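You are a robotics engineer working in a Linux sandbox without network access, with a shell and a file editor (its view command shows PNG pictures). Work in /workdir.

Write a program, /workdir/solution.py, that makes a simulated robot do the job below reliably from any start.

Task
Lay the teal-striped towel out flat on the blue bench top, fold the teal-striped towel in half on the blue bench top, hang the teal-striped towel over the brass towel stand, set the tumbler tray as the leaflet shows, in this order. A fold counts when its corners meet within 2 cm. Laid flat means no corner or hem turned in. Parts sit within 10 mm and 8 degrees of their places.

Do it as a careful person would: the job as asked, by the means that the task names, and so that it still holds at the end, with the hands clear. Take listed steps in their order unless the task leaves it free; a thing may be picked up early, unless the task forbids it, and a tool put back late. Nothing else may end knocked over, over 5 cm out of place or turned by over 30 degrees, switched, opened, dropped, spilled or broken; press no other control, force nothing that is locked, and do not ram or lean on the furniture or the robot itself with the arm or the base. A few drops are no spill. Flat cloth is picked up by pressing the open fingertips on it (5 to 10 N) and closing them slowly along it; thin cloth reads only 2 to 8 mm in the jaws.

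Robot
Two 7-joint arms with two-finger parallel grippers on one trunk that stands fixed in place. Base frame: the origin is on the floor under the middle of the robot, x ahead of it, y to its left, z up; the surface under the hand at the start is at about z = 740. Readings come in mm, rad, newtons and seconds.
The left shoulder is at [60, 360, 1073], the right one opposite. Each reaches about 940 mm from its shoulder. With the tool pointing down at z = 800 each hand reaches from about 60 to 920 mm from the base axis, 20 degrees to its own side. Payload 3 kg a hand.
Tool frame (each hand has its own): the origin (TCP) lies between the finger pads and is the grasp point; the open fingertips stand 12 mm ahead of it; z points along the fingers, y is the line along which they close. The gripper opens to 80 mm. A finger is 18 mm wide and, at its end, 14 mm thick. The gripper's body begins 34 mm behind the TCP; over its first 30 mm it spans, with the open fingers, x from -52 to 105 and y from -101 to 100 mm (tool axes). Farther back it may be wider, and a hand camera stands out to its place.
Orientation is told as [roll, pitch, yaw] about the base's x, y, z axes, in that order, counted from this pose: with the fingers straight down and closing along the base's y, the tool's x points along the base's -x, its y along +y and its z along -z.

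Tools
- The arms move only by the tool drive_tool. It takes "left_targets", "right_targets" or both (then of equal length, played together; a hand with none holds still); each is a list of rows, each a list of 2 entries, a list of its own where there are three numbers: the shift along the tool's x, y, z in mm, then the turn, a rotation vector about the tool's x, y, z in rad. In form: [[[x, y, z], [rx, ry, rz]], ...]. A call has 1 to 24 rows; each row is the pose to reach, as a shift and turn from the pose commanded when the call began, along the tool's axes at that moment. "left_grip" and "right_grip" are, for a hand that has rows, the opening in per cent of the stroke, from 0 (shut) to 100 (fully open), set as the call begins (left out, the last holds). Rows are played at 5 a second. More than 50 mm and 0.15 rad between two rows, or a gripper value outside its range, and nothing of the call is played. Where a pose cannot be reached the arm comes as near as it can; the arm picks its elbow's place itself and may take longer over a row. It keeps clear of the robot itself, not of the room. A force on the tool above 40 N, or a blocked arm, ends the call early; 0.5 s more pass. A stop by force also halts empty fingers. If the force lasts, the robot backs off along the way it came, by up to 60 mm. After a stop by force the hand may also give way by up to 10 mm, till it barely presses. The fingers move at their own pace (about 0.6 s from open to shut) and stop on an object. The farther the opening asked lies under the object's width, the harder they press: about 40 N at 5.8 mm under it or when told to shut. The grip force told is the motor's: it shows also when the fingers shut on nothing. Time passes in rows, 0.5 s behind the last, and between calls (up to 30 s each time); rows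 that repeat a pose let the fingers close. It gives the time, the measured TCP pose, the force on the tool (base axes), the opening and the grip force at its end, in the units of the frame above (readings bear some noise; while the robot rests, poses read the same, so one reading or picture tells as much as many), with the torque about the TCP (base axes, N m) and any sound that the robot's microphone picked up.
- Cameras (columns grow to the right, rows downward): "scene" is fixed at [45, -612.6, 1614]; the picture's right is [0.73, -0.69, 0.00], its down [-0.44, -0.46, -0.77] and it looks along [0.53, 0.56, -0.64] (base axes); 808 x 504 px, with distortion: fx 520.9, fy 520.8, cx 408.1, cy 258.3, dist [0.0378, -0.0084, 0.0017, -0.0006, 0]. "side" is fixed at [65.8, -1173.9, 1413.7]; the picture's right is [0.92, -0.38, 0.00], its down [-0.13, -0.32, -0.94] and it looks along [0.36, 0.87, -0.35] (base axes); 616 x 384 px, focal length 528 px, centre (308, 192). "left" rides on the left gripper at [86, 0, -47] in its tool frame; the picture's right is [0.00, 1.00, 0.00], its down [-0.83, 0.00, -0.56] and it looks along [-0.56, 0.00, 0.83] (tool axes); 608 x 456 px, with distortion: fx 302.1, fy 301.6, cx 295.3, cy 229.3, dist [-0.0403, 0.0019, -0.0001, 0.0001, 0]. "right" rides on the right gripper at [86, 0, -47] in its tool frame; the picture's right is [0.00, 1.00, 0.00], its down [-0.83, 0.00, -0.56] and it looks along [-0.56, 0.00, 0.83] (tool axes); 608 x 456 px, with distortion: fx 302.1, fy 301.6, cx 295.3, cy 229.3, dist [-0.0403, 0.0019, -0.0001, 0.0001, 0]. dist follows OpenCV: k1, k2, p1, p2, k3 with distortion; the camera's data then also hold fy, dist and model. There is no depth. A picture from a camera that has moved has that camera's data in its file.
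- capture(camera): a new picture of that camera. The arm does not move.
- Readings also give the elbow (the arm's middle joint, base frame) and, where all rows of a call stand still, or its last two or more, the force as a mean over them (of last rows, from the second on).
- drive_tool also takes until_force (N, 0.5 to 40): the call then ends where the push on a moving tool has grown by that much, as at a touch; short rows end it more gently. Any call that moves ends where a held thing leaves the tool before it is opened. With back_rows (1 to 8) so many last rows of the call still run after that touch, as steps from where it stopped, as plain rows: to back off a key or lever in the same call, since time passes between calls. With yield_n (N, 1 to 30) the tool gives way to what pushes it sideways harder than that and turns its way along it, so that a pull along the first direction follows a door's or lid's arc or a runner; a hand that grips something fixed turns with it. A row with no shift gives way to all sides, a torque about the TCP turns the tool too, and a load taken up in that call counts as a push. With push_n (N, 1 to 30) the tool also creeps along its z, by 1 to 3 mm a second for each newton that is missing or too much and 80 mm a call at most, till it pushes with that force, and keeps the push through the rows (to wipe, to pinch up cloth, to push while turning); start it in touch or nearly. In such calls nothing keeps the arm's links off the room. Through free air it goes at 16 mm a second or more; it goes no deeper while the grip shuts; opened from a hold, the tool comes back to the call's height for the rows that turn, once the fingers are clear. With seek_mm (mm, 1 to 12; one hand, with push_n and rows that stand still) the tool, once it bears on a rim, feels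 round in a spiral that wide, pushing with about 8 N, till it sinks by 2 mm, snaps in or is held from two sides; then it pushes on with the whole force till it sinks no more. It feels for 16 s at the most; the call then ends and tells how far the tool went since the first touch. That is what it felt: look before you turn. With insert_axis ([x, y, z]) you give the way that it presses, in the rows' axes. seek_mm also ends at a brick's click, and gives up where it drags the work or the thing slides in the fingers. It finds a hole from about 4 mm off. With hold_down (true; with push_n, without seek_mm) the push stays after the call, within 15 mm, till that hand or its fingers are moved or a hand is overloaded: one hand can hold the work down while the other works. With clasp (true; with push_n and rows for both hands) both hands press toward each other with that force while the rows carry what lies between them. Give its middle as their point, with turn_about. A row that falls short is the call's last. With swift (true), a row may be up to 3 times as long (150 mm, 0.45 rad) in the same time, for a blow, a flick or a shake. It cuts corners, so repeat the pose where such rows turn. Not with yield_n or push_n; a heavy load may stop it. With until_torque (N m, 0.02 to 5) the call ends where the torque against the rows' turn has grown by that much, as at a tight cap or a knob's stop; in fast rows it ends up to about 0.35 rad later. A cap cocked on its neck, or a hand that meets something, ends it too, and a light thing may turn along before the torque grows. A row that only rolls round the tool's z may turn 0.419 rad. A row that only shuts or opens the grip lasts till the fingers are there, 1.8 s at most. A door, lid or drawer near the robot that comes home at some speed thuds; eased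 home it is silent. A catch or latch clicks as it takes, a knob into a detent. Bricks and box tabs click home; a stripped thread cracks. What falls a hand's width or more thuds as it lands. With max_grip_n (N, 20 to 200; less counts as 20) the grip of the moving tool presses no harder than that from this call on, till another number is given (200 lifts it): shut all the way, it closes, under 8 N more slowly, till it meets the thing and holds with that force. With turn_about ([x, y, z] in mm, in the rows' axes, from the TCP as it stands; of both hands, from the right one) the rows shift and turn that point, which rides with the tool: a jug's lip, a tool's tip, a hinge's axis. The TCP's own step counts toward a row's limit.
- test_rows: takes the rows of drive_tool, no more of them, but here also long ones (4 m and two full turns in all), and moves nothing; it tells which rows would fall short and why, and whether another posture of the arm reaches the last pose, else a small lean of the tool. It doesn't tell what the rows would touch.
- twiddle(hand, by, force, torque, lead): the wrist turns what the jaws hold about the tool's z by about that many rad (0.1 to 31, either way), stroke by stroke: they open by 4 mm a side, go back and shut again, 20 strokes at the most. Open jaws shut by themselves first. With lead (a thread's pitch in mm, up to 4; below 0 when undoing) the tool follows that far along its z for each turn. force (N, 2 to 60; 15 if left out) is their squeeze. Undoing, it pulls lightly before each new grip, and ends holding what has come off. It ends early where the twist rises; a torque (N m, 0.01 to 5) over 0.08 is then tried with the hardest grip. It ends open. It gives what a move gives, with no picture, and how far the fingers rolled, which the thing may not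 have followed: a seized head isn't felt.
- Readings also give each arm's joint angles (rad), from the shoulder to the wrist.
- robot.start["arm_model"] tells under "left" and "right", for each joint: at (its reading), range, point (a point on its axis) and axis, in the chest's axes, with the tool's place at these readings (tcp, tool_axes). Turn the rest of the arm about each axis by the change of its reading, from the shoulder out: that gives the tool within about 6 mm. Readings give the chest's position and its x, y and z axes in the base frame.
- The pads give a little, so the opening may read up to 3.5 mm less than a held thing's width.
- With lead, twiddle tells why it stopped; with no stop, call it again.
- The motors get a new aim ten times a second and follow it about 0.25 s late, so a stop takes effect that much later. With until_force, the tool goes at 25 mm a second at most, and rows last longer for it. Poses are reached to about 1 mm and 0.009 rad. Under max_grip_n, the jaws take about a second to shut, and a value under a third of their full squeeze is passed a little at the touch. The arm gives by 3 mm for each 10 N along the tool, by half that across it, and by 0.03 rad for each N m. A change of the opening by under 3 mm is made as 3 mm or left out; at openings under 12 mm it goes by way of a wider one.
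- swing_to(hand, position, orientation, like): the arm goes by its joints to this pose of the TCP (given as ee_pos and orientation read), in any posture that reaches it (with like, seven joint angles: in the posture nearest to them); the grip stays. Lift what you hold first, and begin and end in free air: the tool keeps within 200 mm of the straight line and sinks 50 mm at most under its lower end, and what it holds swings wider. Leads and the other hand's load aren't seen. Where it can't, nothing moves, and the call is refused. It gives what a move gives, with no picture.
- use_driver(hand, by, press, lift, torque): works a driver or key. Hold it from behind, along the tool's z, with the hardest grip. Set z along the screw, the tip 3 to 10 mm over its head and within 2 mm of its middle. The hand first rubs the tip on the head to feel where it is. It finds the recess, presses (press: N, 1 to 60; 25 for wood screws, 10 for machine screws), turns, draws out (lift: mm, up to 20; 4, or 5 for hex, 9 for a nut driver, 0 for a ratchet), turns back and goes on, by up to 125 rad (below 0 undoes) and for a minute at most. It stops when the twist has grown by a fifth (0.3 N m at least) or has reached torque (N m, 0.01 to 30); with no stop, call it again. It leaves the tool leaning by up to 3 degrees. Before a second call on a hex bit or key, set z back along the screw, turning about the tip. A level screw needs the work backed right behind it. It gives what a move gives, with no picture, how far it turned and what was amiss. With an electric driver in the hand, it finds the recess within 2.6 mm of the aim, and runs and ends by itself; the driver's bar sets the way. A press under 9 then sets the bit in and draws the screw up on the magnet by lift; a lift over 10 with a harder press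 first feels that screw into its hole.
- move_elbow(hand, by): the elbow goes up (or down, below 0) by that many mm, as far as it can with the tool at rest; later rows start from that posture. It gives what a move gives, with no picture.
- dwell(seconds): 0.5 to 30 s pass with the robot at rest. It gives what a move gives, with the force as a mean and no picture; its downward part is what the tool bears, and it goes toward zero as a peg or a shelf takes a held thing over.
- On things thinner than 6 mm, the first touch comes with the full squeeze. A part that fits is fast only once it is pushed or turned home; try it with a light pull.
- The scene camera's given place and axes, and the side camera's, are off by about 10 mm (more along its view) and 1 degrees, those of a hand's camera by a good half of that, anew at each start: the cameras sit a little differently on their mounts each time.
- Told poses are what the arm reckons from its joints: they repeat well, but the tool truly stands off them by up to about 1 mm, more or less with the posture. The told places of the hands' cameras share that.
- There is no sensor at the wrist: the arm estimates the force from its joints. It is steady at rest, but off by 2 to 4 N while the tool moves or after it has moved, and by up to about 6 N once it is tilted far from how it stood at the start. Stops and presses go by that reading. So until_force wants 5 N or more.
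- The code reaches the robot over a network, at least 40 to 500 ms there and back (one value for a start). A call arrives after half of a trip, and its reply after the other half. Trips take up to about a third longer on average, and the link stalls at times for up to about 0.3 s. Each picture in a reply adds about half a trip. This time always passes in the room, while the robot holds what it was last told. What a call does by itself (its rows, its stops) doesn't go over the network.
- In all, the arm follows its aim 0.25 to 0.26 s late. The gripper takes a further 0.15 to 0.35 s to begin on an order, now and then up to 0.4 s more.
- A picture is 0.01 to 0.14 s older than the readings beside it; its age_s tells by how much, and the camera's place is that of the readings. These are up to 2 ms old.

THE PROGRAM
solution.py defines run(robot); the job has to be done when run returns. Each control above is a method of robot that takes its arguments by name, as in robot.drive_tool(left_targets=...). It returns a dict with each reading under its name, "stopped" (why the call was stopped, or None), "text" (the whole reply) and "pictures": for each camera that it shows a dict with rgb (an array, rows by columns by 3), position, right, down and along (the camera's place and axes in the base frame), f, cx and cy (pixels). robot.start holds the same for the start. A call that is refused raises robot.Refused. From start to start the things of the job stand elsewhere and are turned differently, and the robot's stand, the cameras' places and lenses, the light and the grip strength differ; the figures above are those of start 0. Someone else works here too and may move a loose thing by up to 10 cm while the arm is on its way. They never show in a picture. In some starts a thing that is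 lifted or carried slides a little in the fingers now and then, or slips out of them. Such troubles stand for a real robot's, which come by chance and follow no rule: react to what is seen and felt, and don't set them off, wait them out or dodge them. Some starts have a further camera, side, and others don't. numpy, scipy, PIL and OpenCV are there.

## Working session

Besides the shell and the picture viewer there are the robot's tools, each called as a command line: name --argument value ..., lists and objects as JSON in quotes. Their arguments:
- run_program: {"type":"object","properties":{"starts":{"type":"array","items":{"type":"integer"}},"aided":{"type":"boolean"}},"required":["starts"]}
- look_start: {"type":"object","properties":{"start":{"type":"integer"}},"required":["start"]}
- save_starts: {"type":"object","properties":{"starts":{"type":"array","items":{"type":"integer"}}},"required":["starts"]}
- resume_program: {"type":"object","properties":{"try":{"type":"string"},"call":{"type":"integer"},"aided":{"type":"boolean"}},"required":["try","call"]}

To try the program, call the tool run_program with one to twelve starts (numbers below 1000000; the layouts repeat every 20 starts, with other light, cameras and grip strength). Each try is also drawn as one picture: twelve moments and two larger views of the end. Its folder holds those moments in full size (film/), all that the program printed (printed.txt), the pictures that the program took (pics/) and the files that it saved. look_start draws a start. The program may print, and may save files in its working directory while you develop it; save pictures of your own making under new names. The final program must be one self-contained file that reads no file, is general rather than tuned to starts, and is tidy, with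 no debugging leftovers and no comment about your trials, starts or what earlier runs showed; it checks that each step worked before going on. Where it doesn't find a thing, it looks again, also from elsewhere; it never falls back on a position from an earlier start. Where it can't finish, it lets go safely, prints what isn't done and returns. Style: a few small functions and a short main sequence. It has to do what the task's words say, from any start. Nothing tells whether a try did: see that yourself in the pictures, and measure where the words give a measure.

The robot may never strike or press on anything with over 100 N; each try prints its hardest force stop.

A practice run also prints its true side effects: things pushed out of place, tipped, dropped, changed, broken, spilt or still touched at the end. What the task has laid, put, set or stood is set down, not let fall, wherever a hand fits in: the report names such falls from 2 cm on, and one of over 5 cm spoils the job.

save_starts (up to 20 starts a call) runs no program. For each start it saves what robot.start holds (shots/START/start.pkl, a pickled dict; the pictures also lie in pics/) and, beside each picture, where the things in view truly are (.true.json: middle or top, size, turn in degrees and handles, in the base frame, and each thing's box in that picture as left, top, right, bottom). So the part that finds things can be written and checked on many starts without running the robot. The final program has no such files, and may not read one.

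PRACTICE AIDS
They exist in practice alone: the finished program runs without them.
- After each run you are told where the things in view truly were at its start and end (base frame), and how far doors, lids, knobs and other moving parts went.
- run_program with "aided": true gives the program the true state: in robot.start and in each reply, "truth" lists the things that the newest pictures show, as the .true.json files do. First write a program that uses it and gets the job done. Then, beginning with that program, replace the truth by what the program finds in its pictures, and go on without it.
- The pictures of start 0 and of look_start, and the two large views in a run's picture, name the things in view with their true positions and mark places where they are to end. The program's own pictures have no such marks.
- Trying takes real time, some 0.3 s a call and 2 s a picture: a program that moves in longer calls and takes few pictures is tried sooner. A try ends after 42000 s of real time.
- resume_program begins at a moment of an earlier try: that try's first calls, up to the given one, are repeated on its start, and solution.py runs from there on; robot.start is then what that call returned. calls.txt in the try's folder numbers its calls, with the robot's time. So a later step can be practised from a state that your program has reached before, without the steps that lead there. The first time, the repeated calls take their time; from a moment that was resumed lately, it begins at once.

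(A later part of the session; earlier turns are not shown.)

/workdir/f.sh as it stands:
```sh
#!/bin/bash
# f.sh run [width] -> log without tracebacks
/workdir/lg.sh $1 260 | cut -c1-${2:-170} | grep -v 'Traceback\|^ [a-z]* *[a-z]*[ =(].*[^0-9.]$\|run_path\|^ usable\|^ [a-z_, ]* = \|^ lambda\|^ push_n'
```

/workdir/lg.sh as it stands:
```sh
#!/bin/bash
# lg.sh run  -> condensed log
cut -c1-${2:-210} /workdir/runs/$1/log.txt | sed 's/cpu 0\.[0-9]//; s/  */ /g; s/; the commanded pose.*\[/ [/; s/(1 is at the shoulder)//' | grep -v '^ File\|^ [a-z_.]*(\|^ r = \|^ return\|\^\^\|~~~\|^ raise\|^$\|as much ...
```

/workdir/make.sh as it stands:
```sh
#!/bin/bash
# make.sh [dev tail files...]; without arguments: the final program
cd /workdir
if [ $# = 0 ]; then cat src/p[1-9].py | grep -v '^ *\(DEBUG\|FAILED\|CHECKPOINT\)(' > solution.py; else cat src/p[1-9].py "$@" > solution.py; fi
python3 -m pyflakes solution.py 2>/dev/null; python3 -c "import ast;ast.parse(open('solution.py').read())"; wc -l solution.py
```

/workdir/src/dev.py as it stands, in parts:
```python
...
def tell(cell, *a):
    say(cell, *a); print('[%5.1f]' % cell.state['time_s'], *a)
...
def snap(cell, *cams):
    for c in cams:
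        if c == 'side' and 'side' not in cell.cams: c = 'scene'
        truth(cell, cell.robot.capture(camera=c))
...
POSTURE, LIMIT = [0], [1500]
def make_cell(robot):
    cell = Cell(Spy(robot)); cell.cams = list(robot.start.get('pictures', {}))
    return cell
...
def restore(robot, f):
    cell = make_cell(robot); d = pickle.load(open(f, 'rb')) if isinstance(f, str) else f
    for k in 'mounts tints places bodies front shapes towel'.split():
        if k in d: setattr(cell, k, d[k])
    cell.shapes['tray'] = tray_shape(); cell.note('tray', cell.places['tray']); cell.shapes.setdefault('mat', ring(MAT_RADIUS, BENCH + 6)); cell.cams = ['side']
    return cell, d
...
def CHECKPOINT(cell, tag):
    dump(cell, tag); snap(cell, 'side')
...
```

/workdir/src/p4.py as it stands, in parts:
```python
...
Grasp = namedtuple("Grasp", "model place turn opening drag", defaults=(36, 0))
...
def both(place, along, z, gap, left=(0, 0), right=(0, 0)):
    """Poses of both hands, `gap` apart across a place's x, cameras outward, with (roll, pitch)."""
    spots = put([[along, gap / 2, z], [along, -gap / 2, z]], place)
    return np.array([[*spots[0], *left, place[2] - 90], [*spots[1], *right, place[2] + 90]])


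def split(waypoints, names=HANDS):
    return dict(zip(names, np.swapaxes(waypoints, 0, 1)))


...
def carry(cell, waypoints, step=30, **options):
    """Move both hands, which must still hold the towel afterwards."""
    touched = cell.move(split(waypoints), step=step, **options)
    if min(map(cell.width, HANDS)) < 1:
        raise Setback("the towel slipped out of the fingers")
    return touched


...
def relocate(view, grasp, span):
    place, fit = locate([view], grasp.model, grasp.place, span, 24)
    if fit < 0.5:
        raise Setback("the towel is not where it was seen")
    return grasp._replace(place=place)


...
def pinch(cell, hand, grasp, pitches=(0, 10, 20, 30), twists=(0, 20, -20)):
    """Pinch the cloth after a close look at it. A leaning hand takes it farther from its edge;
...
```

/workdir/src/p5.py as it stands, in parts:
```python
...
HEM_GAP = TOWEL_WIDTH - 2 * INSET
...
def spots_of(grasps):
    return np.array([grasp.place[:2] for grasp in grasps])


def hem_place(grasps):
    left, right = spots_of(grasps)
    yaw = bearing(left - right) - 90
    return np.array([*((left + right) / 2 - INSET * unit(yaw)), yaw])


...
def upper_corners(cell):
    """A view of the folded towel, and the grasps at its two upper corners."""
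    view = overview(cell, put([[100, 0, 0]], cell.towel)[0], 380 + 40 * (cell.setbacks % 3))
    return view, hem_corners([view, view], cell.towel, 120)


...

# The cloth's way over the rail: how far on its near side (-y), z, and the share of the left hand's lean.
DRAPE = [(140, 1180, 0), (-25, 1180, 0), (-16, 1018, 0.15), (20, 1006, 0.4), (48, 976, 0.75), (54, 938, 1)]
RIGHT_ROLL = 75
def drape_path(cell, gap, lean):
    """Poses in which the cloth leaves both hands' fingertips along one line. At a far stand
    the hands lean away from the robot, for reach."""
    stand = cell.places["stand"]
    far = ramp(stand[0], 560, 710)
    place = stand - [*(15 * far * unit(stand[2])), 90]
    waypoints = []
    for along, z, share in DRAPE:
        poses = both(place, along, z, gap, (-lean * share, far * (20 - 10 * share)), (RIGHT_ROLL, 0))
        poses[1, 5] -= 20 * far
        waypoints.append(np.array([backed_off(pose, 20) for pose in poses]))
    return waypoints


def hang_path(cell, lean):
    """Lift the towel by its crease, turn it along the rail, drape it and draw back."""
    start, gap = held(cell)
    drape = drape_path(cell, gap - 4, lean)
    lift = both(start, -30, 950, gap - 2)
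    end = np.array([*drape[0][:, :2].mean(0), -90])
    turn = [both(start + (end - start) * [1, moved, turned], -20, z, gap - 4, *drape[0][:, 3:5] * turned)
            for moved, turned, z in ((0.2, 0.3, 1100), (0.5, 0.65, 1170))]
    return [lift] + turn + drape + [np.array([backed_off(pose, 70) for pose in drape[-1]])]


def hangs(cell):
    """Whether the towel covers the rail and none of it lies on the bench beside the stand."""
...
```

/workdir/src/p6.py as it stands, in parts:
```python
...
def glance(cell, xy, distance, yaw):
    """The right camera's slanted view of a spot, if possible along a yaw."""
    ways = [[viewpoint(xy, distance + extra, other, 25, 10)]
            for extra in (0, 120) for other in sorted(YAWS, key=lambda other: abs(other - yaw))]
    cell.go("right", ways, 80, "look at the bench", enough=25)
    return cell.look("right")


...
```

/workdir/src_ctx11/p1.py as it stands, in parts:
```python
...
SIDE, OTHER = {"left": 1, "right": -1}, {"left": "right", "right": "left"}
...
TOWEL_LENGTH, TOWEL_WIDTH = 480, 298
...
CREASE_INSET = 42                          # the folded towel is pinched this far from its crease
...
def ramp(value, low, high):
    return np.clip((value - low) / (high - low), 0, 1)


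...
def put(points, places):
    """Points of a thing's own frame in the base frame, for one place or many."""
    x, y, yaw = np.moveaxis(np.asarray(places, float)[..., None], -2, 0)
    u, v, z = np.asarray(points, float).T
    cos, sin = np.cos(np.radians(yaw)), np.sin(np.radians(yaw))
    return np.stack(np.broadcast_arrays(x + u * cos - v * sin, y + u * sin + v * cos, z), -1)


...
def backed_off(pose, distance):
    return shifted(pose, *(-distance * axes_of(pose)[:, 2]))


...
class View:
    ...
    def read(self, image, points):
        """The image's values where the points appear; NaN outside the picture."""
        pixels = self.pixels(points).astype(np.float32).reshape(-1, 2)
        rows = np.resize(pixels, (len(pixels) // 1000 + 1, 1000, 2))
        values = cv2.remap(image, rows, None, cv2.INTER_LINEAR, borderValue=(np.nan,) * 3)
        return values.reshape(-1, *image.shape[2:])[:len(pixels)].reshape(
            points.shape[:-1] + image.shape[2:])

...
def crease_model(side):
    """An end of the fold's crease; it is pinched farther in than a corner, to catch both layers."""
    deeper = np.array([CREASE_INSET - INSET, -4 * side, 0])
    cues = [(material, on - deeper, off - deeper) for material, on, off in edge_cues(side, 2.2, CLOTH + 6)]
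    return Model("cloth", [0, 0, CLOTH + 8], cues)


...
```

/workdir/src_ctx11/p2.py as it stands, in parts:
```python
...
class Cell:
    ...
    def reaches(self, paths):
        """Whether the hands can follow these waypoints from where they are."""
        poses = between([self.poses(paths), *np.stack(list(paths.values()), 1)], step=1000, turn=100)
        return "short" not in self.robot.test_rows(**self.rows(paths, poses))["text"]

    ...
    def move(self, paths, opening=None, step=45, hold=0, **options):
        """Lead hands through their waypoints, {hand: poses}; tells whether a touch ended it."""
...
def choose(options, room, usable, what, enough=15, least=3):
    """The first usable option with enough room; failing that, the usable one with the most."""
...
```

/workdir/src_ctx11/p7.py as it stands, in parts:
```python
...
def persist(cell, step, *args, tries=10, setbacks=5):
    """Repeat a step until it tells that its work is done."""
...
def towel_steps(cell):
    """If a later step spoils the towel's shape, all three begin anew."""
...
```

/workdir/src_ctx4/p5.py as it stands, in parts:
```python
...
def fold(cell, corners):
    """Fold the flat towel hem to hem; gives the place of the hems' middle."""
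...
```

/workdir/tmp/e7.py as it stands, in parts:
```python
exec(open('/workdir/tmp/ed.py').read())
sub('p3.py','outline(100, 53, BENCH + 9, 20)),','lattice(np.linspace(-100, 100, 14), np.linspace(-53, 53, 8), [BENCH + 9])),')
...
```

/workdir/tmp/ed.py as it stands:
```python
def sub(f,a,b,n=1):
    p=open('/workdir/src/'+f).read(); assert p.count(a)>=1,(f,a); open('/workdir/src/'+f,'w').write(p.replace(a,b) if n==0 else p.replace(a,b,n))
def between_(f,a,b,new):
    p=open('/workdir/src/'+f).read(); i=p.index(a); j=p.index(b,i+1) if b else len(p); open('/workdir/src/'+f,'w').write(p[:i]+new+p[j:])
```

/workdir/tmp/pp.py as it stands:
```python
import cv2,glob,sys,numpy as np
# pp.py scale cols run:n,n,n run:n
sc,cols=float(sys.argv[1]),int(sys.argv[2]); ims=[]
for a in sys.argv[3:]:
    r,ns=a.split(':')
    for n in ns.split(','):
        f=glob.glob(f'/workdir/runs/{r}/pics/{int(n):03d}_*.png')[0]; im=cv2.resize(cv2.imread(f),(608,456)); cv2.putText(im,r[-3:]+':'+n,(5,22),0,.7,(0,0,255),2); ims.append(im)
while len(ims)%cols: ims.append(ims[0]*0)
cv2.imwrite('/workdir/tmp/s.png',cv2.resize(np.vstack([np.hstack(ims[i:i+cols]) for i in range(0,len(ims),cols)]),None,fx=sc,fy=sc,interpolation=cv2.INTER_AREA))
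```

```bash
cd /workdir; for s in 712 713 714 715 716 717 718 719 720 721 729 731; do echo $s $(grep "fold error" runs/088_start$s/log.txt | cut -c8-80) $(sed -n '/CHECKPOINT fold/,/CHECKPOINT hang/p' runs/088_start$s/log.txt | grep "pinch right" | cut -c20-130); done; for s in 712 714 715 721; do echo == $s; ./f.sh 088_start$s 150 | grep -v "locate\|posture\| edge -\?1 " | sed '/CHECKPOINT fold/,$d'; done
```

```text
712 fold error [-3. 8. -8. -2.] [351. 166. -1.] L [522. 291. 759. -0. -0. -95.] 10.6 R [518. 32. 760. -0. -0. 94.] 8.7 cpu 0.1
713 fold error [ -5. 5. -10. 1.] [401. 115. 0.] L [570. 242. 759. 0. -0. -93.] 10.5 R [565. -15. 759. -0. -0. 93.] 10.5 cpu 0.1
714 fold error [ -6. 1. -11. -8.] [402. 122. -1.] L [573. 244. 759. 0. -0. -94.] 11.4 R [566. -10. 759. -0. -0. 92.] 10.1 cpu 0.2
715 fold error [ -8. -1. -10. -4.] [338. 70. -1.] L [506. 194. 759. -0. -0. -93.] 10.8 R [503. -62. 759. 0. -1. 91.] 8.1 cpu 0.1
716 fold error [ -4. 0. -10. 0.] [290. 82. 0.] L [462. 210. 759. -0. 0. -92.] 10.4 R [462. -47. 759. -0. -0. 97.] 11.2 cpu 0.1
717 fold error [ 1. 5. -10. -2.] [344. 174. 0.] L [517. 300. 759. 0. -0. -93.] 10.9 R [517. 42. 759. -1. -0. 93.] 9.6 cpu 0.1
718 fold error [-4. 3. -8. -1.] [293. 81. 1.] L [462. 212. 759. 0. -0. -93.] 11.0 R [463. -46. 759. 0. -1. 94.] 13.1 cpu 0.2
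719 fold error [ -9. 4. -11. 0.] [280. 25. -1.] L [454. 148. 759. 0. 0. -96.] 12.8 R [ 447. -112. 760. -0. -0. 92.] 10.1 cpu 0.1
720 fold error [-5. 4. -8. -1.] [321. 97. -1.] L [494. 220. 759. 0. -0. -94.] 12.0 R [487. -39. 759. -0. -0. 93.] 11.4 cpu 0.1
721 fold error [-5. 8. -5. 4.] [402. 115. 1.] L [570. 245. 759. 0. 0. -93.] 11.8 R [572. -11. 759. -0. -0. 95.] 12.7 cpu 0.1
729 fold error [-2. 2. -4. -7.] [323. 190. -1.] L [498. 314. 758. 0. 0. -94.] 12.9 R [486. 57. 760. -1. 9. 95.] 12.9 cpu 0.1
731 fold error [ -5. 1. -10. -4.] [323. 168. -1.] L [494. 292. 759. 0. 0. -95.] 11.2 R [487. 34. 759. -0. -0. 92.] 12.0 cpu 0.2
== 712
[ 11.4] CHECKPOINT survey
[ 21.6] flat [0.82, 0.71, 0.47, 0.42] [300. 306. 306. 300.] [448. 190. 521. -9. 551. 193. 505. -12.]
[ 21.6] plan_flat corners [486. 142. 0.] L [ 402. 147. 1134. 0. 9. 0.] 0.0 R [ 420. -450. 1120. 0. 0. 32.] 80.0 
[ 36.0] pinch left L [450. 185. 756. 1. 0. -86.] 4.0 R [ 419. -450. 1120. 0. 0. 32.] 80.0 
[ 52.9] missed right [515. -4. 760. -1. 10. 90.] [514. -7. 91.]
[ 71.6] missed right [498. -3. 758. -3. -0. 78.] [493. -4. 78.]
[ 90.0] missed right [484. 4. 758. -5. -0. 76.] [477. -1. 76.]
[ 93.2] SETBACK the fingers did not catch the towel flat_step>lay_anew>take_near_edge>pinch
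[104.0] put_down L [499. 313. 807. -1. -0. -90.] 44.0 R [477. -0. 856. 0. 0. 77.] 36.0 
[104.0] lay_down L [499. 313. 807. -1. -0. -90.] 44.0 R [477. -0. 856. 0. 0. 77.] 36.0 
[120.4] flat [0.72, 0.76, 0.76, 0.43] [290. 196. 368. 368.] [467. 322. 462. -2. 687. 217. 630. 173.]
[120.4] plan_flat corners [486. 142. 0.] L [ 449. 148. 1136. 0. 15. 0.] 0.0 R [ 418. -449. 1120. 0. 0. 32.] 80.0 
[135.4] pinch left L [466. 317. 757. -0. 0. -99.] 4.1 R [ 417. -449. 1120. 0. 0. 32.] 80.0 
[157.2] missed right [461. 3. 758. -0. -0. 73.] [460. 3. 73.]
[171.7] pinch right L [465. 313. 827. 0. 0. -90.] 4.1 R [448. 10. 758. -3. -0. 61.] 4.1 
[171.7] take_near_edge L [465. 313. 827. 0. 0. -90.] 4.1 R [448. 10. 758. -3. -0. 61.] 4.1 
[187.0] spread L [383. 362. 773. 0. 30. -90.] 4.0 R [384. -73. 773. -0. -0. 90.] 3.8 
[197.8] flat [0.9, 0.85, 0.85, 0.74] [11. 10. 0. 11.] [363. 360. 361. -73. 623. 366. 609. -74.]
[197.8] blunt [4. 6. 4. 6.]
[210.4] slide left L [366. 350. 853. -0. 15. -65.] 0.0 R [ 418. -449. 1121. -0. -0. 32.] 79.8 
[210.4] smooth left L [366. 350. 853. -0. 15. -65.] 0.0 R [ 418. -449. 1121. -0. -0. 32.] 79.8 
[215.3] flat [0.89, 0.91, 0.85, 0.79] [0. 8. 0. 8.] [359. 370. 359. -71. 617. 368. 610. -74.]
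[215.3] blunt [5. 6. 5. 6.]
[215.3] CHECKPOINT flat
[220.9] hem_shift [-28. 80.] L [ 497. -10. 1087. 0. 16. -0.] 0.0 R [ 420. -450. 1120. -0. -0. 33.] 79.8 
[235.7] slide left L [456. 121. 852. -0. 0. -65.] 69.6 R [ 420. -450. 1120. -0. -0. 33.] 79.8 
[241.0] hem_shift L [ 469. 69. 1088. -0. 16. 0.] 0.0 R [ 420. -450. 1120. 0. 0. 32.] 79.8 
[253.2] pinch left L [342. 15. 757. -0. 0. -4.] 4.1 R [ 420. -450. 1120. 0. 0. 32.] 79.8 
[272.7] pinch right L [347. 36. 799. -18. -0. -4.] 4.0 R [573. -1. 757. 0. 10. 176.] 4.0 
[272.7] plan_fold [346. 162. 0.] L [347. 36. 799. -18. -0. -4.] 4.0 R [573. -1. 757. 0. 10. 176.] 4.0 
[288.7] lower [346. 162. 0.] [351. 166. -1.] [2. 3.] 254.0
[304.2] fold error [-3. 8. -8. -2.] [351. 166. -1.]
== 714
[ 11.0] CHECKPOINT survey
[ 20.9] flat [0.86, 0.83, 0.41, 0.4] [312. 303. 303. 312.] [455. 177. 423. -27. 450. 179. 415. -17.]
[ 20.9] plan_flat corners [546. 78. 0.] L [ 452. 99. 1135. 0. 9. 0.] 0.0 R [ 420. -450. 1119. 0. -0. 33.] 80.0 
[ 38.7] missed left [455. 175. 756. 0. -0. -95.] [454. 175. -95.]
[ 54.5] missed left [451. 173. 756. 3. 0. -98.] [448. 177. -98.]
[ 70.2] missed left [455. 171. 756. 6. 0. -99.] [449. 177. -99.]
[ 86.0] missed left [ 458. 167. 757. 9. -0. -101.] [ 450. 177. -101.]
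[ 98.0] missed left [ 461. 165. 758. 13. -0. -101.] [ 450. 178. -101.]
[111.4] missed left [ 466. 162. 759. 16. -0. -104.] [ 453. 178. -104.]
[112.9] SETBACK the fingers did not catch the towel flat_step>lay_anew>take_near_edge>pinch_loose>pinch
[117.0] lay_down L [ 455. 165. 796. 16. -0. -104.] 36.0 R [ 420. -450. 1120. 0. -0. 32.] 80.0 
[127.1] flat [0.88, 0.85, 0.49, 0.43] [297. 285. 285. 297.] [442. 178. 423. -27. 554. 155. 432. -34.]
[127.1] plan_flat corners [546. 78. 0.] L [ 499. 99. 1136. 0. 16. 0.] 0.0 R [ 420. -450. 1120. -0. 0. 32.] 80.0 
[141.6] pinch left L [442. 177. 756. 0. 0. -96.] 4.0 R [ 420. -450. 1120. -0. 0. 32.] 80.0 
[159.8] pinch right L [442. 264. 828. 0. -0. -90.] 4.0 R [425. -18. 756. -1. -0. 65.] 4.6 
[159.8] take_near_edge L [442. 264. 828. 0. -0. -90.] 4.0 R [425. -18. 756. -1. -0. 65.] 4.6 
[176.2] spread L [443. 288. 771. 0. 10. -90.] 3.7 R [ 444. -131. 771. -0. 0. 90.] 4.2 
[186.2] flat [0.76, 0.91, 0.82, 0.82] [5. 4. 5. 0.] [ 425. 294. 427. -141. 678. 298. 685. -145.]
[186.2] blunt [5. 7. 3. 5.]
[186.2] CHECKPOINT flat
[191.4] hem_shift [-12. 60.] L [ 566. -83. 1088. 0. 16. 0.] 0.0 R [ 421. -450. 1120. 0. 0. 33.] 80.0 
[205.4] slide left L [546. 30. 854. -0. -0. -65.] 69.7 R [ 421. -450. 1120. 0. 0. 33.] 80.0 
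[210.6] hem_shift L [ 556. -21. 1087. 0. 16. 0.] 0.0 R [ 420. -450. 1120. 0. 0. 33.] 80.0 
[222.8] pinch left L [424. -68. 757. -0. 0. -6.] 4.3 R [ 420. -450. 1120. 0. -0. 33.] 80.0 
[238.9] pinch right L [429. -48. 801. -18. 0. -6.] 4.2 R [661. -89. 757. -0. 10. 178.] 4.4 
[238.9] plan_fold [396. 113. 0.] L [429. -48. 801. -18. 0. -6.] 4.2 R [661. -89. 757. -0. 10. 178.] 4.4 
[253.7] lower [396. 113. 0.] [402. 122. -1.] [4. 3.] 252.0
[268.5] fold error [ -6. 1. -11. -8.] [402. 122. -1.]
== 715
[ 9.6] CHECKPOINT survey
[ 17.7] flat [0.73, 0.59, 0.45, 0.35] [313. 304. 304. 313.] [486. 124. 417. -69. 535. 100. 629. -12.]
[ 17.7] plan_flat corners [486. 70. 0.] L [ 401. 49. 1134. 0. 9. 0.] 0.0 R [ 420. -450. 1120. -0. -0. 33.] 80.0 
[ 30.1] pinch left L [ 484. 120. 756. 0. 0. -115.] 4.3 R [ 420. -450. 1120. -0. -0. 33.] 80.0 
[ 46.2] slide right L [487. 215. 828. -0. 0. -90.] 4.0 R [350. -53. 854. -0. 0. -14.] 0.0 
[ 58.9] pinch right L [487. 215. 828. -0. 0. -90.] 4.0 R [367. -57. 756. 0. -0. 57.] 4.0 
[ 58.9] take_near_edge L [487. 215. 828. -0. 0. -90.] 4.0 R [367. -57. 756. 0. -0. 57.] 4.0 
[ 74.2] spread L [382. 289. 774. 0. 45. -90.] 4.0 R [ 385. -146. 771. -1. -0. 90.] 4.0 
[ 83.8] flat [0.84, 0.96, 0.83, 0.84] [ 5. 14. 14. 5.] [ 366. 304. 371. -133. 619. 297. 624. -139.]
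[ 83.8] blunt [4. 9. 5. 3.]
[ 93.9] slide right L [ 442. 70. 1134. 0. 9. -0.] 0.0 R [ 360. -150. 855. -0. -0. 65.] 0.0 
[ 93.9] smooth right L [ 442. 70. 1134. 0. 9. -0.] 0.0 R [ 360. -150. 855. -0. -0. 65.] 0.0 
[ 97.6] flat [0.89, 0.97, 0.85, 0.82] [2. 0. 1. 2.] [ 362. 295. 361. -146. 619. 296. 619. -143.]
[ 97.6] blunt [5. 5. 3. 4.]
[ 97.6] CHECKPOINT flat
[101.3] hem_shift [-15. 20.] L [ 460. -84. 1087. 0. 9. 0.] 0.0 R [ 420. -450. 1121. 0. 0. 33.] 80.0 
[112.4] slide left L [473. -12. 853. 0. 0. -65.] 69.8 R [ 420. -450. 1120. 0. 0. 33.] 80.0 
[116.1] hem_shift L [ 443. -62. 1087. -0. 9. 0.] 0.0 R [ 420. -450. 1120. 0. 0. 32.] 80.0 
[125.8] pinch left L [ 354. -116. 756. 0. -0. -1.] 4.3 R [ 420. -450. 1120. 0. 0. 32.] 80.0 
[139.7] pinch right L [360. -95. 799. -18. -0. -1.] 4.0 R [ 598. -132. 757. -0. 10. 182.] 4.3 
[139.7] plan_fold [346. 65. 0.] L [360. -95. 799. -18. -0. -1.] 4.0 R [ 598. -132. 757. -0. 10. 182.] 4.3 
[153.6] lower [346. 65. 0.] [338. 70. -1.] [3. 2.] 254.0
[165.3] fold error [ -8. -1. -10. -4.] [338. 70. -1.]
== 721
[ 11.7] CHECKPOINT survey
[ 22.2] flat [0.87, 0.7, 0.47, 0.51] [298. 314. 314. 298.] [529. 153. 518. -45. 542. 149. 563. -57.]
[ 22.2] plan_flat corners [544. 121. 0.] L [ 450. 101. 1134. 0. 9. 0.] 0.0 R [ 419. -449. 1121. -0. 0. 32.] 80.0 
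[ 37.9] pinch left L [531. 147. 756. 0. -0. -99.] 4.0 R [ 419. -449. 1121. -0. 0. 32.] 80.0 
[ 58.7] slide right L [529. 266. 827. -1. 0. -90.] 3.8 R [456. -19. 853. -0. 0. -17.] 0.0 
[ 78.9] pinch right L [529. 266. 827. -1. 0. -90.] 3.8 R [475. -31. 756. -0. 0. 70.] 7.6 
[ 78.9] take_near_edge L [529. 266. 827. -1. 0. -90.] 3.8 R [475. -31. 756. -0. 0. 70.] 7.6 
[ 95.4] spread L [441. 329. 772. 0. 40. -90.] 3.6 R [444. -87. 774. -1. -0. 90.] 4.0 
[107.7] flat [0.85, 0.94, 0.86, 0.88] [ 5. 21. 9. 21.] [427. 345. 448. -99. 680. 345. 685. -95.]
[107.7] blunt [6. 2. 5. 6.]
[122.8] slide right L [ 501. 120. 1133. 0. 9. 0.] 0.0 R [676. -54. 841. 0. 30. 130.] 0.0 
[122.8] smooth right L [ 501. 120. 1133. 0. 9. 0.] 0.0 R [676. -54. 841. 0. 30. 130.] 0.0 
[129.3] flat [0.9, 0.81, 0.86, 0.84] [ 3. 12. 12. 8.] [ 426. 343. 459. -101. 680. 346. 709. -93.]
[129.3] blunt [4. 8. 6. 4.]
[143.4] slide left L [687. 307. 843. 0. 30. -90.] 0.0 R [ 422. -452. 1120. -0. -0. 33.] 79.6 
[143.4] smooth left L [687. 307. 843. 0. 30. -90.] 0.0 R [ 422. -452. 1120. -0. -0. 33.] 79.6 
[149.6] flat [0.88, 0.94, 0.86, 0.85] [0. 2. 0. 2.] [429. 343. 456. -99. 687. 359. 711. -84.]
[149.6] blunt [4. 7. 3. 6.]
[162.8] slide left L [592. 309. 844. 0. 30. -65.] 69.7 R [ 420. -450. 1120. 0. 0. 33.] 79.6 
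[168.2] flat [0.87, 0.94, 0.85, 0.86] [1. 4. 1. 4.] [440. 358. 456. -86. 697. 366. 709. -76.]
[168.2] blunt [4. 8. 4. 4.]
[168.2] CHECKPOINT flat
[173.2] hem_shift [-67. 20.] L [ 550. -20. 1086. 0. 9. -0.] 0.0 R [ 420. -450. 1120. -0. -0. 33.] 79.6 
[187.1] slide left L [510. 51. 852. -0. 0. -65.] 70.3 R [ 420. -450. 1120. -0. -0. 33.] 79.6 
[192.0] hem_shift L [ 483. 0. 1086. -0. 9. 0.] 0.0 R [ 420. -450. 1120. -0. 0. 32.] 79.6 
[203.9] pinch left L [404. -49. 756. 0. -0. 2.] 7.0 R [ 420. -450. 1120. -0. 0. 32.] 79.6 
[221.5] pinch right L [410. -27. 798. -18. -0. 2.] 6.7 R [646. -49. 757. -0. 10. 186.] 4.4 
[221.5] plan_fold [394. 116. 0.] L [410. -27. 798. -18. -0. 2.] 6.7 R [646. -49. 757. -0. 10. 186.] 4.4 
[237.0] lower [394. 116. 0.] [402. 115. 1.] [4. 3.] 256.0
[252.5] fold error [-5. 8. -5. 4.] [402. 115. 1.]
```

```bash
cd /workdir && cat > src/t.py <<'E'
def tr(cell, tag):
    for c in ('scene', 'side', 'left', 'right'):
        for t in cell.robot.capture(camera=c).get('truth') or []:
            if 'own_corners' in t:
                o = np.array(t['own_corners']); tell(cell, tag, c, o.ravel(), o[0] - o[3], o[1] - o[2]); return
    tell(cell, tag, 'none')
def run(robot):
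    cell, d = restore(robot, '/workdir/runs/081_start703/fold.pkl'); cell.state = dict(robot.start)
    view, upper = upper_corners(cell); tr(cell, 'folded')
    cell.towel = hem = hem_place(upper)
    for hand, side in SIDE.items():
        place = put([[TOWEL_LENGTH / 2 - CREASE_INSET, side * HEM_GAP / 2, hem[2] + 180]], hem)[0]
        pinch(cell, hand, relocate(view, Grasp(crease_model(side), place, 90 * side, 66, 26), 40)); tr(cell, 'pinched')
    paths = [hang_path(cell, lean) for lean in (32, 42, 24)]
    path = choose(paths, lambda path: np.inf, lambda path: cell.reaches(split(path)), "hang the towel")
    for i in range(len(path) - 1):
        carry(cell, path[i:i+1], hold=3, step=30 if i < 4 else 20); tr(cell, 'wp%d' % i)
        if i in (0, 4, 5, 8): snap(cell, 'left', 'right')
    cell.move(split(path[-2:-1]), 40, hold=4); tr(cell, 'open')
    cell.pinching.clear()
    cell.move(split(path[-1:]), step=15); tr(cell, 'off')
    hangs(cell); tr(cell, 'end')
E
./make.sh src/dev.py src/t.py
```

```text
1793 solution.py
```

resume_program --try "081_start703" --call 121 --aided true

```text
start 703: the program ran to its end; ended at 275 s after 60 calls; force stops 0; side effects: none; picture: runs/089_start703/film.png
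truly, at the start (base frame, mm): teal-striped towel middle [614.0, 87.0, 760.0], its own corners [[484.0, 23.0, 743.0], [598.0, 62.0, 743.0], [721.0, 75.0, 762.0], [536.0, 245.0, 744.0]], 33% lying open; blue bench top top [815.0, 20.0, 740.0], turned -90.0 degrees; tumbler tray middle [548.0, -314.0, 744.0], turned 85.0 degrees; round mat middle [838.0, -199.0, 784.0], turned -18.0 degrees; tooth glass middle [678.0, -288.0, 783.0], turned -87.0 degrees; round mat middle [824.0, -241.0, 784.0], turned -18.0 degrees; tooth glass middle [719.0, -385.0, 783.0], turned -122.0 degrees
truly, at the end (base frame, mm): teal-striped towel middle [692.0, 410.0, 913.0], its own corners [[839.0, 436.0, 865.0], [547.0, 430.0, 876.0], [548.0, 425.0, 852.0], [837.0, 433.0, 857.0]], 14% lying open; blue bench top top [815.0, 20.0, 740.0], turned -90.0 degrees; tumbler tray middle [548.0, -314.0, 744.0], turned 85.0 degrees; round mat middle [838.0, -199.0, 784.0], turned -18.0 degrees; tooth glass middle [678.0, -288.0, 783.0], turned -87.0 degrees; round mat middle [824.0, -241.0, 784.0], turned -18.0 degrees; tooth glass middle [719.0, -385.0, 783.0], turned -122.0 degrees
[198.0] folded scene [497. 268. 749. 487. -21. 744. 497. -29. 747. 502. 268. 745.] [-5.  0.  4.] [-10.   8.  -3.]
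[211.4] pinched scene [497. 269. 748. 489. -23. 744. 499. -30. 746. 502. 268. 743.] [-5.  1.  5.] [-10.   7.  -2.]
[224.4] pinched scene [497. 269. 748. 492. -24. 746. 500. -30. 746. 502. 268. 743.] [-5.  1.  5.] [-8.  6.  0.]
[228.0] wp0 scene [618. 269. 765. 622. -27. 768. 629. -28. 760. 624. 264. 765.] [-6.  5.  0.] [-7.  1.  8.]
[231.9] wp1 scene [717. 302. 919. 588.  34. 927. 593.  32. 914. 720. 295. 919.] [-3.  7.  0.] [-5.  2. 13.]
[235.2] wp2 scene [ 790.  305.  992.  539.  148. 1009.  544.  144.  990.  792.  300.  990.] [-2.  5.  2.] [-5.  4. 19.]
[239.2] wp3 scene [ 843.  294. 1023.  547.  285. 1040.  550.  280. 1014.  842.  288. 1022.] [1. 6. 1.] [-3.  5. 26.]
[242.7] wp4 scene [ 841.  462. 1023.  545.  447. 1041.  548.  442. 1015.  840.  457. 1022.] [1. 5. 1.] [-3.  5. 26.]
[247.1] wp5 scene [844. 450. 861. 548. 441. 877. 550. 436. 851. 842. 445. 858.] [2. 5. 3.] [-2.  5. 26.]
[250.2] wp6 scene [842. 427. 855. 546. 425. 874. 550. 416. 848. 843. 422. 851.] [-1.  5.  4.] [-4.  9. 26.]
[252.6] wp7 scene [841. 433. 859. 545. 426. 877. 548. 419. 853. 840. 429. 852.] [1. 4. 7.] [-3.  7. 24.]
[254.9] wp8 scene [842. 432. 873. 546. 430. 887. 548. 423. 861. 840. 429. 863.] [ 2.  3. 10.] [-2.  7. 26.]
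[258.1] open scene [839. 448. 867. 547. 440. 876. 548. 439. 853. 838. 446. 859.] [1. 2. 8.] [-1.  1. 23.]
[260.2] off scene [839. 436. 865. 547. 430. 876. 548. 425. 852. 837. 433. 857.] [2. 3. 8.] [-1.  5. 24.]
[274.2] end scene [839. 436. 865. 547. 430. 876. 548. 425. 852. 837. 433. 857.] [2. 3. 8.] [-1.  5. 24.]
```

```bash
cd /workdir && python3 - <<'E'
exec(open('/workdir/tmp/ed.py').read())
sub('p5.py','''        poses = both(place, along, z, gap, (-lean * share, far * (20 - 10 * share)), (RIGHT_ROLL, 0))
''','''        left, right = (-lean * share, far * (20 - 10 * share)), (RIGHT_ROLL + (lean - RIGHT_ROLL) * share, 0)
        poses = both(place, along, z, gap, left, right)
''')
E
./make.sh src/dev.py src/t.py
```

```text
1794 solution.py
```

resume_program --try "081_start703" --call 121 --aided true

```text
start 703: the program crashed; ended at 257 s after 46 calls; force stops 0; side effects: service towel is still touched; picture: runs/090_start703/film.png
truly, at the start (base frame, mm): teal-striped towel middle [614.0, 87.0, 760.0], its own corners [[484.0, 23.0, 743.0], [598.0, 62.0, 743.0], [721.0, 75.0, 762.0], [536.0, 245.0, 744.0]], 33% lying open; blue bench top top [815.0, 20.0, 740.0], turned -90.0 degrees; tumbler tray middle [548.0, -314.0, 744.0], turned 85.0 degrees; round mat middle [838.0, -199.0, 784.0], turned -18.0 degrees; tooth glass middle [678.0, -288.0, 783.0], turned -87.0 degrees; round mat middle [824.0, -241.0, 784.0], turned -18.0 degrees; tooth glass middle [719.0, -385.0, 783.0], turned -122.0 degrees
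truly, at the end (base frame, mm): teal-striped towel middle [698.0, 398.0, 929.0], its own corners [[846.0, 431.0, 866.0], [551.0, 423.0, 874.0], [553.0, 417.0, 854.0], [843.0, 406.0, 859.0]], 24% lying open; blue bench top top [815.0, 20.0, 740.0], turned -90.0 degrees; tumbler tray middle [548.0, -314.0, 744.0], turned 85.0 degrees; round mat middle [838.0, -199.0, 784.0], turned -18.0 degrees; tooth glass middle [678.0, -288.0, 783.0], turned -87.0 degrees; round mat middle [824.0, -241.0, 784.0], turned -18.0 degrees; tooth glass middle [719.0, -385.0, 783.0], turned -122.0 degrees
[198.0] folded scene [497. 268. 749. 487. -21. 744. 497. -29. 747. 502. 268. 745.] [-5.  0.  4.] [-10.   8.  -3.]
[211.7] pinched scene [498. 269. 749. 488. -22. 745. 498. -29. 746. 503. 269. 744.] [-5.  0.  5.] [-10.   7.  -1.]
[225.3] pinched scene [498. 269. 749. 489. -23. 745. 499. -30. 746. 503. 269. 744.] [-5.  0.  5.] [-10.   7.  -1.]
[228.7] wp0 scene [623. 272. 765. 625. -25. 766. 632. -28. 761. 629. 267. 764.] [-6.  5.  1.] [-7.  3.  5.]
[232.6] wp1 scene [738. 292. 920. 599.  30. 925. 605.  27. 914. 741. 288. 917.] [-3.  4.  3.] [-6.  3. 11.]
[235.9] wp2 scene [ 809.  277.  994.  544.  144. 1006.  553.  135.  987.  814.  274.  989.] [-5.  3.  5.] [-9.  9. 19.]
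[239.9] wp3 scene [ 842.  257. 1024.  547.  282. 1036.  551.  268. 1013.  846.  252. 1020.] [-4.  5.  4.] [-4. 14. 23.]
[243.4] wp4 scene [ 843.  420. 1024.  548.  446. 1037.  552.  435. 1013.  847.  416. 1020.] [-4.  4.  4.] [-4. 11. 24.]
[247.8] wp5 scene [847. 425. 862. 551. 444. 873. 555. 439. 850. 844. 402. 861.] [ 3. 23.  1.] [-4.  5. 23.]
[250.9] wp6 scene [847. 421. 857. 551. 419. 866. 555. 414. 845. 845. 397. 855.] [ 2. 24.  2.] [-4.  5. 21.]
[253.8] wp7 scene [846. 426. 861. 551. 422. 869. 553. 417. 849. 843. 402. 856.] [ 3. 24.  5.] [-2.  5. 20.]
Traceback (most recent call last):
  File "solution.py", line 1789, in run
    carry(cell, path[i:i+1], hold=3, step=30 if i < 4 else 20); tr(cell, 'wp%d' % i)
    ~~~~~^^^^^^^^^^^^^^^^^^^^^^^^^^^^^^^^^^^^^^^^^^^^^^^^^^^^^
  File "solution.py", line 768, in carry
    touched = cell.move(split(waypoints), step=step, **options)
  File "solution.py", line 544, in move
    raise OutOfReach("an arm did not reach its pose")
<run_path>.OutOfReach: an arm did not reach its pose
```

```bash
cd /workdir && grep -v locate runs/090_start703/log.txt | cut -c1-330 | grep -v "wp\|pinched"; grep "pinch " runs/089_start703/log.txt; ls runs/090_start703/pics | grep png | tr '\n' ' '; echo;  ls runs/089_start703/pics | grep png | tr '\n' ' '
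```

```text
[198.0] folded scene [497. 268. 749. 487. -21. 744. 497. -29. 747. 502. 268. 745.] [-5.  0.  4.] [-10.   8.  -3.]
[228.7] TRUTH [[622.0, 271.0, 764.0], [626.0, -25.0, 765.0], [632.0, -27.0, 760.0], [629.0, 267.0, 764.0]] 0.1 950.0
[228.7] TRUTH [[623.0, 272.0, 765.0], [624.0, -25.0, 766.0], [632.0, -28.0, 760.0], [629.0, 267.0, 764.0]] 0.11 950.0
[243.4] TRUTH [[844.0, 432.0, 1023.0], [548.0, 446.0, 1037.0], [552.0, 434.0, 1014.0], [847.0, 428.0, 1019.0]] 0.12 1209.0
[243.4] TRUTH [[843.0, 419.0, 1025.0], [548.0, 443.0, 1037.0], [551.0, 424.0, 1015.0], [846.0, 414.0, 1021.0]] 0.12 1209.0
[247.8] TRUTH [[847.0, 425.0, 862.0], [552.0, 449.0, 873.0], [556.0, 446.0, 850.0], [844.0, 402.0, 861.0]] 0.12 1047.0
[247.8] TRUTH [[847.0, 424.0, 862.0], [551.0, 445.0, 873.0], [555.0, 441.0, 850.0], [844.0, 402.0, 861.0]] 0.12 1047.0
153_left.png 154_scene.png 157_left.png 163_scene.png 166_right.png 172_scene.png 175_scene.png 176_left.png 177_right.png 179_scene.png 181_scene.png 183_scene.png 185_scene.png 186_left.png 187_right.png 189_scene.png 190_left.png 191_right.png 193_scene.png 195_scene.png 
153_left.png 154_scene.png 157_left.png 163_scene.png 166_right.png 172_scene.png 175_scene.png 176_left.png 177_right.png 179_scene.png 181_scene.png 183_scene.png 185_scene.png 186_left.png 187_right.png 189_scene.png 190_left.png 191_right.png 193_scene.png 195_scene.png 197_scene.png 198_left.png 199_right.png 201_scene.png 203_scene.png 210_left.png 211_scene.png 
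```

```bash
cd /workdir && python3 tmp/pp.py 0.75 3 090_start703:185,189,195,186,190,191; tail -12 runs/090_start703/calls.txt
```

```text
156 243.7 s capture
157 244.1 s capture
158 244.5 s capture
159 247.8 s drive_tool
160 248.0 s capture
161 248.5 s capture
162 248.8 s capture
163 250.9 s drive_tool
164 251.2 s capture
165 253.8 s drive_tool
166 254.0 s capture
167 256.6 s drive_tool
```

View /workdir/tmp/s.png

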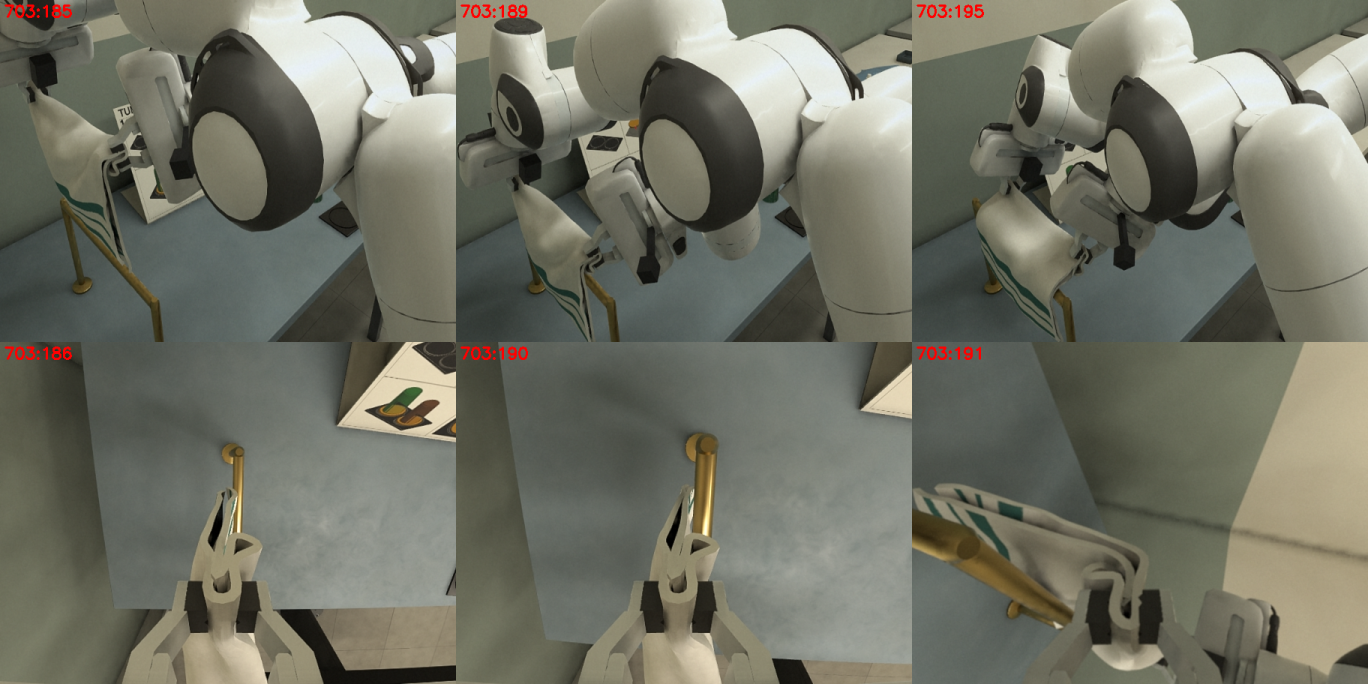

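```bash
cd /workdir && python3 - <<'E'
exec(open('/workdir/tmp/ed.py').read())
between_('p5.py',"# The cloth's way over the rail",'def hang_path','''# The cloth's way over the rail: how far on its near side (-y), z, the turn against the rail and
# the share of the left hand's lean.
DRAPE = [(140, 1180, 0, 0), (-36, 1180, -5, 0), (-36, 1090, -5, 0), (-16, 1018, 0, 0.15),
         (20, 1006, 0, 0.4), (48, 976, 0, 0.75), (54, 938, 0, 1)]


def drape_path(cell, gap, lean, roll):
    """Poses in which the cloth leaves both hands' fingertips along one line. At a far stand
    the hands lean away from the robot, for reach."""
    stand = cell.places["stand"]
    far = ramp(stand[0], 560, 710)
    waypoints = []
    for aside, z, turn, share in DRAPE:
        place = put([[-15 * far, -aside, stand[2] - 90 - turn]], stand)[0]
        poses = both(place, 0, z, gap, (-lean * share, far * (20 - 10 * share)), (roll, 0))
        poses[1, 5] -= 20 * far
        waypoints.append(np.array([backed_off(pose, 20) for pose in poses]))
    return waypoints


''')
sub('p5.py','def hang_path(cell, lean):','def hang_path(cell, lean, roll):')
sub('p5.py','gap - 4, lean)','gap - 4, lean, roll)')
sub('p5.py','[hang_path(cell, lean) for lean in (32, 42, 24)]','[hang_path(cell, lean, roll) for roll in ROLLS for lean in (32, 42, 24)]')
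sub('p5.py','''(54, 938, 0, 1)]
''','''(54, 938, 0, 1)]
ROLLS = (75,)
''')
sub('p5.py','(-36, 1180, -5, 0), (-36, 1090, -5, 0)','(-36, 1180, 5, 0), (-36, 1090, 5, 0)')
sub('p5.py','stand[2] - 90 - turn','stand[2] - 90 + turn')
E
cat > src/t.py <<'E'
import os, re
def check_fold(cell):
    upper = upper_corners(cell)[1]
    tell(cell, "fold error", (spots_of(upper) - cell.lower_corners).ravel()); return True
_carry = carry
def run(robot):
    global OVERLAP, ROLLS
    s = int(re.findall(r'\d+', os.getcwd())[-1]); k = (s - 800) // 20
    right = (0, -7, -15)[k % 3]; left = -1
    OVERLAP = np.array([(left + right) / 2, 1, np.degrees((right - left) / 258)])
    ROLLS = [(75,), (32, 45, 60, 75)][k // 3 % 2]
    print(s, right, ROLLS)
    cell = make_cell(robot); LIMIT[0] = 420
    persist(cell, survey); CHECKPOINT(cell, 'survey'); towel_steps(cell)
    glance(cell, cell.places['tray'], 300, 30)
E
./make.sh src/dev.py src/t.py; python3 - <<'E'
exec(open('/workdir/tmp/rv.py').read())
class C: places={'stand':np.array([500.,400,0])}
for w in drape_path(C,256,32,75): print(w.ravel())
E
```

```text
1788 solution.py
[ 628.   260.  1200.     0.     0.  -180.   372.   240.7 1185.2   75.     0.     0. ]
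[ 627.5  447.2 1200.     0.     0.  -175.   374.2  405.6 1185.2   75.     0.     5. ]
[ 627.5  447.2 1110.     0.     0.  -175.   374.2  405.6 1095.2   75.     0.     5. ]
[ 628.   414.3 1037.9   -4.8    0.  -180.   372.   396.7 1023.2   75.     0.     0. ]
[ 628.   375.6 1025.5  -12.8    0.  -180.   372.   360.7 1011.2   75.     0.     0. ]
[ 628.   343.9  994.3  -24.     0.  -180.   372.   332.7  981.2   75.     0.     0. ]
[ 628.   335.4  955.   -32.     0.  -180.   372.   326.7  943.2   75.     0.     0. ]
```

run_program --starts '[807,813,827,833,847,853,867,873,887,893,907,913]'

```text
start 807: the program ran to its end; ended at 227 s after 142 calls; force stops 0; side effects: none; picture: runs/091_start807/film.png
truly, at the start (base frame, mm): 
truly, at the end (base frame, mm): 
807 0 (75,)
[169.2] fold error [-5.  1. -4.  0.]

start 813: the program ran to its end; ended at 265 s after 156 calls; force stops 0; side effects: none; picture: runs/091_start813/film.png
truly, at the start (base frame, mm): 
truly, at the end (base frame, mm): 
813 0 (75,)
[195.2] fold error [-4. 10. -5. -2.]

start 827: the program ran to its end; ended at 299 s after 154 calls; force stops 0; side effects: none; picture: runs/091_start827/film.png
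truly, at the start (base frame, mm): 
truly, at the end (base frame, mm): 
827 -7 (75,)
[223.0] fold error [-3.  5. -5. -5.]

start 833: the program ran to its end; ended at 245 s after 156 calls; force stops 0; side effects: none; picture: runs/091_start833/film.png
truly, at the start (base frame, mm): 
truly, at the end (base frame, mm): 
833 -7 (75,)
[183.9] fold error [ -6.   2. -10.  -2.]

start 847: the program ran to its end; ended at 209 s after 142 calls; force stops 0; side effects: none; picture: runs/091_start847/film.png
truly, at the start (base frame, mm): 
truly, at the end (base frame, mm): 
847 -15 (75,)
[153.7] fold error [ -4.   5. -18.  -2.]

start 853: the program crashed; ended at 226 s after 158 calls; force stops 0; side effects: none; picture: runs/091_start853/film.png
truly, at the start (base frame, mm): 
truly, at the end (base frame, mm): 
853 -15 (75,)
[156.3] fold error [ -3.   4. -15.  -2.]
[217.2] SETBACK the towel is not where it was seen hang_step>upper_corners>hem_corners>relocate
[222.4] SETBACK the towel is not where it was seen hang_step>upper_corners>hem_corners>relocate
Traceback (most recent call last):
  File "solution.py", line 1787, in run
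    persist(cell, survey); CHECKPOINT(cell, 'survey'); towel_steps(cell)
                                                       ~~~~~~~~~~~^^^^^^
  File "solution.py", line 1650, in towel_steps
    persist(cell, hang_step, tries=3)
    ~~~~~~~^^^^^^^^^^^^^^^^^^^^^^^^^^
  File "solution.py", line 1640, in persist
    raise Setback(reason)
<run_path>.Setback: the towel is not where it was seen

start 867: the program ran to its end; ended at 267 s after 154 calls; force stops 0; side effects: none; picture: runs/091_start867/film.png
truly, at the start (base frame, mm): 
truly, at the end (base frame, mm): 
867 0 (32, 45, 60, 75)
[199.0] fold error [-3.  4.  0. -3.]

start 873: the program ran to its end; ended at 275 s after 183 calls; force stops 0; side effects: none; picture: runs/091_start873/film.png
truly, at the start (base frame, mm): 
truly, at the end (base frame, mm): 
873 0 (32, 45, 60, 75)
[213.7] fold error [-5.  7.  1. -2.]

start 887: the program ran to its end; ended at 350 s after 244 calls; force stops 0; side effects: none; picture: runs/091_start887/film.png
truly, at the start (base frame, mm): 
truly, at the end (base frame, mm): 
887 -7 (32, 45, 60, 75)
[293.6] fold error [-3.  4. -5. -4.]

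start 893: the program ran to its end; ended at 247 s after 159 calls; force stops 0; side effects: none; picture: runs/091_start893/film.png
truly, at the start (base frame, mm): 
truly, at the end (base frame, mm): 
893 -7 (32, 45, 60, 75)
[183.3] fold error [ -7.   1. -13.  -6.]

start 907: the program ran to its end; ended at 240 s after 150 calls; force stops 0; side effects: none; picture: runs/091_start907/film.png
truly, at the start (base frame, mm): 
truly, at the end (base frame, mm): 
907 -15 (32, 45, 60, 75)
[167.0] fold error [ -3.   1. -14.  -1.]

start 913: the program ran to its end; ended at 288 s after 174 calls; force stops 0; side effects: none; picture: runs/091_start913/film.png
truly, at the start (base frame, mm): 
truly, at the end (base frame, mm): 
913 -15 (32, 45, 60, 75)
[219.6] fold error [ -6.   3. -17.  -2.]
```

```bash
cd /workdir; sed -n '/CHECKPOINT fold/,$p' runs/091_start853/log.txt | grep -v "^  File\|^    [a-z~^ ]*[(=~^].*[^0-9]$" | cut -c1-200 | head -30; ls runs/091_start853/pics | grep png | tail -14 | tr '\n' ' '; grep -h hangs runs/091*/log.txt runs/088*/log.txt | awk '{print $NF}' | tr '\n' ' '
```

```text
[156.3] CHECKPOINT fold
    locate teal [407. 252.   0.] 120 -> [404.  253.4   2.6] 0.87
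    locate teal [408.  -6.   0.] 120 -> [393.   -5.3  -9.2] 0.94
    locate cloth [582. 245. 178.] 40 -> [584.9 254.5 182.7] 0.99
    locate cloth [585. 255. 183.] 30 -> [583.  248.7 175.9] 1.00
    locate cloth [571. -12. 178.] 40 -> [576.7 -15.1 175.7] 0.99
    locate cloth [577. -15. 176.] 30 -> [575.2  -6.6 185.6] 0.99
    [179.9] stop/sound: stopped in row 12 (right hand): the force on the tool changed by as much as was asked; the commanded pose now lies on the row's line, as far along as the tool got []
    [202.1] posture driv right [467. 269. 961.] [75.  0. -7.] off -147 [0.2, 0.8, 0.9, 1.7, 2.2, 0.3, -1.4]
[213.8] hangs -0.29
    locate teal [404. 253.  -2.] 120 -> [492.1 335.8  -0.4] 0.24
[217.2] SETBACK the towel is not where it was seen hang_step>upper_corners>hem_corners>relocate
[217.2] Traceback (most recent call last):
    view, upper = upper_corners(cell)
    return view, hem_corners([view, view], cell.towel, 120)
    return [relocate(view, Grasp(corner_model(side), guess, 90 * side), span)
    raise Setback("the towel is not where it was seen")
<run_path>.Setback: the towel is not where it was seen

    locate teal [404. 253.  -2.] 120 -> [437.8 380.   -3.7] 0.28
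[222.4] SETBACK the towel is not where it was seen hang_step>upper_corners>hem_corners>relocate
[222.4] Traceback (most recent call last):
    view, upper = upper_corners(cell)
    return view, hem_corners([view, view], cell.towel, 120)
    return [relocate(view, Grasp(corner_model(side), guess, 90 * side), span)
    raise Setback("the towel is not where it was seen")
<run_path>.Setback: the towel is not where it was seen

129_left.png 130_side.png 135_left.png 138_left.png 146_right.png 167_left.png 172_left.png 173_side.png 174_left.png 175_right.png 182_left.png 183_side.png 184_left.png 185_right.png 1.00 1.00 1.00 1.00 1.00 -0.29 0.91 1.00 1.00 1.00 1.00 1.00 1.00 1.00 1.00 1.00 1.00 1.00 1.00 1.00 1.00 1.00 1.00 1.00 1.00 1.00 1.00 1.00 1.00 1.00 1.00 1.00 1.00 1.00 1.00 1.00 
```

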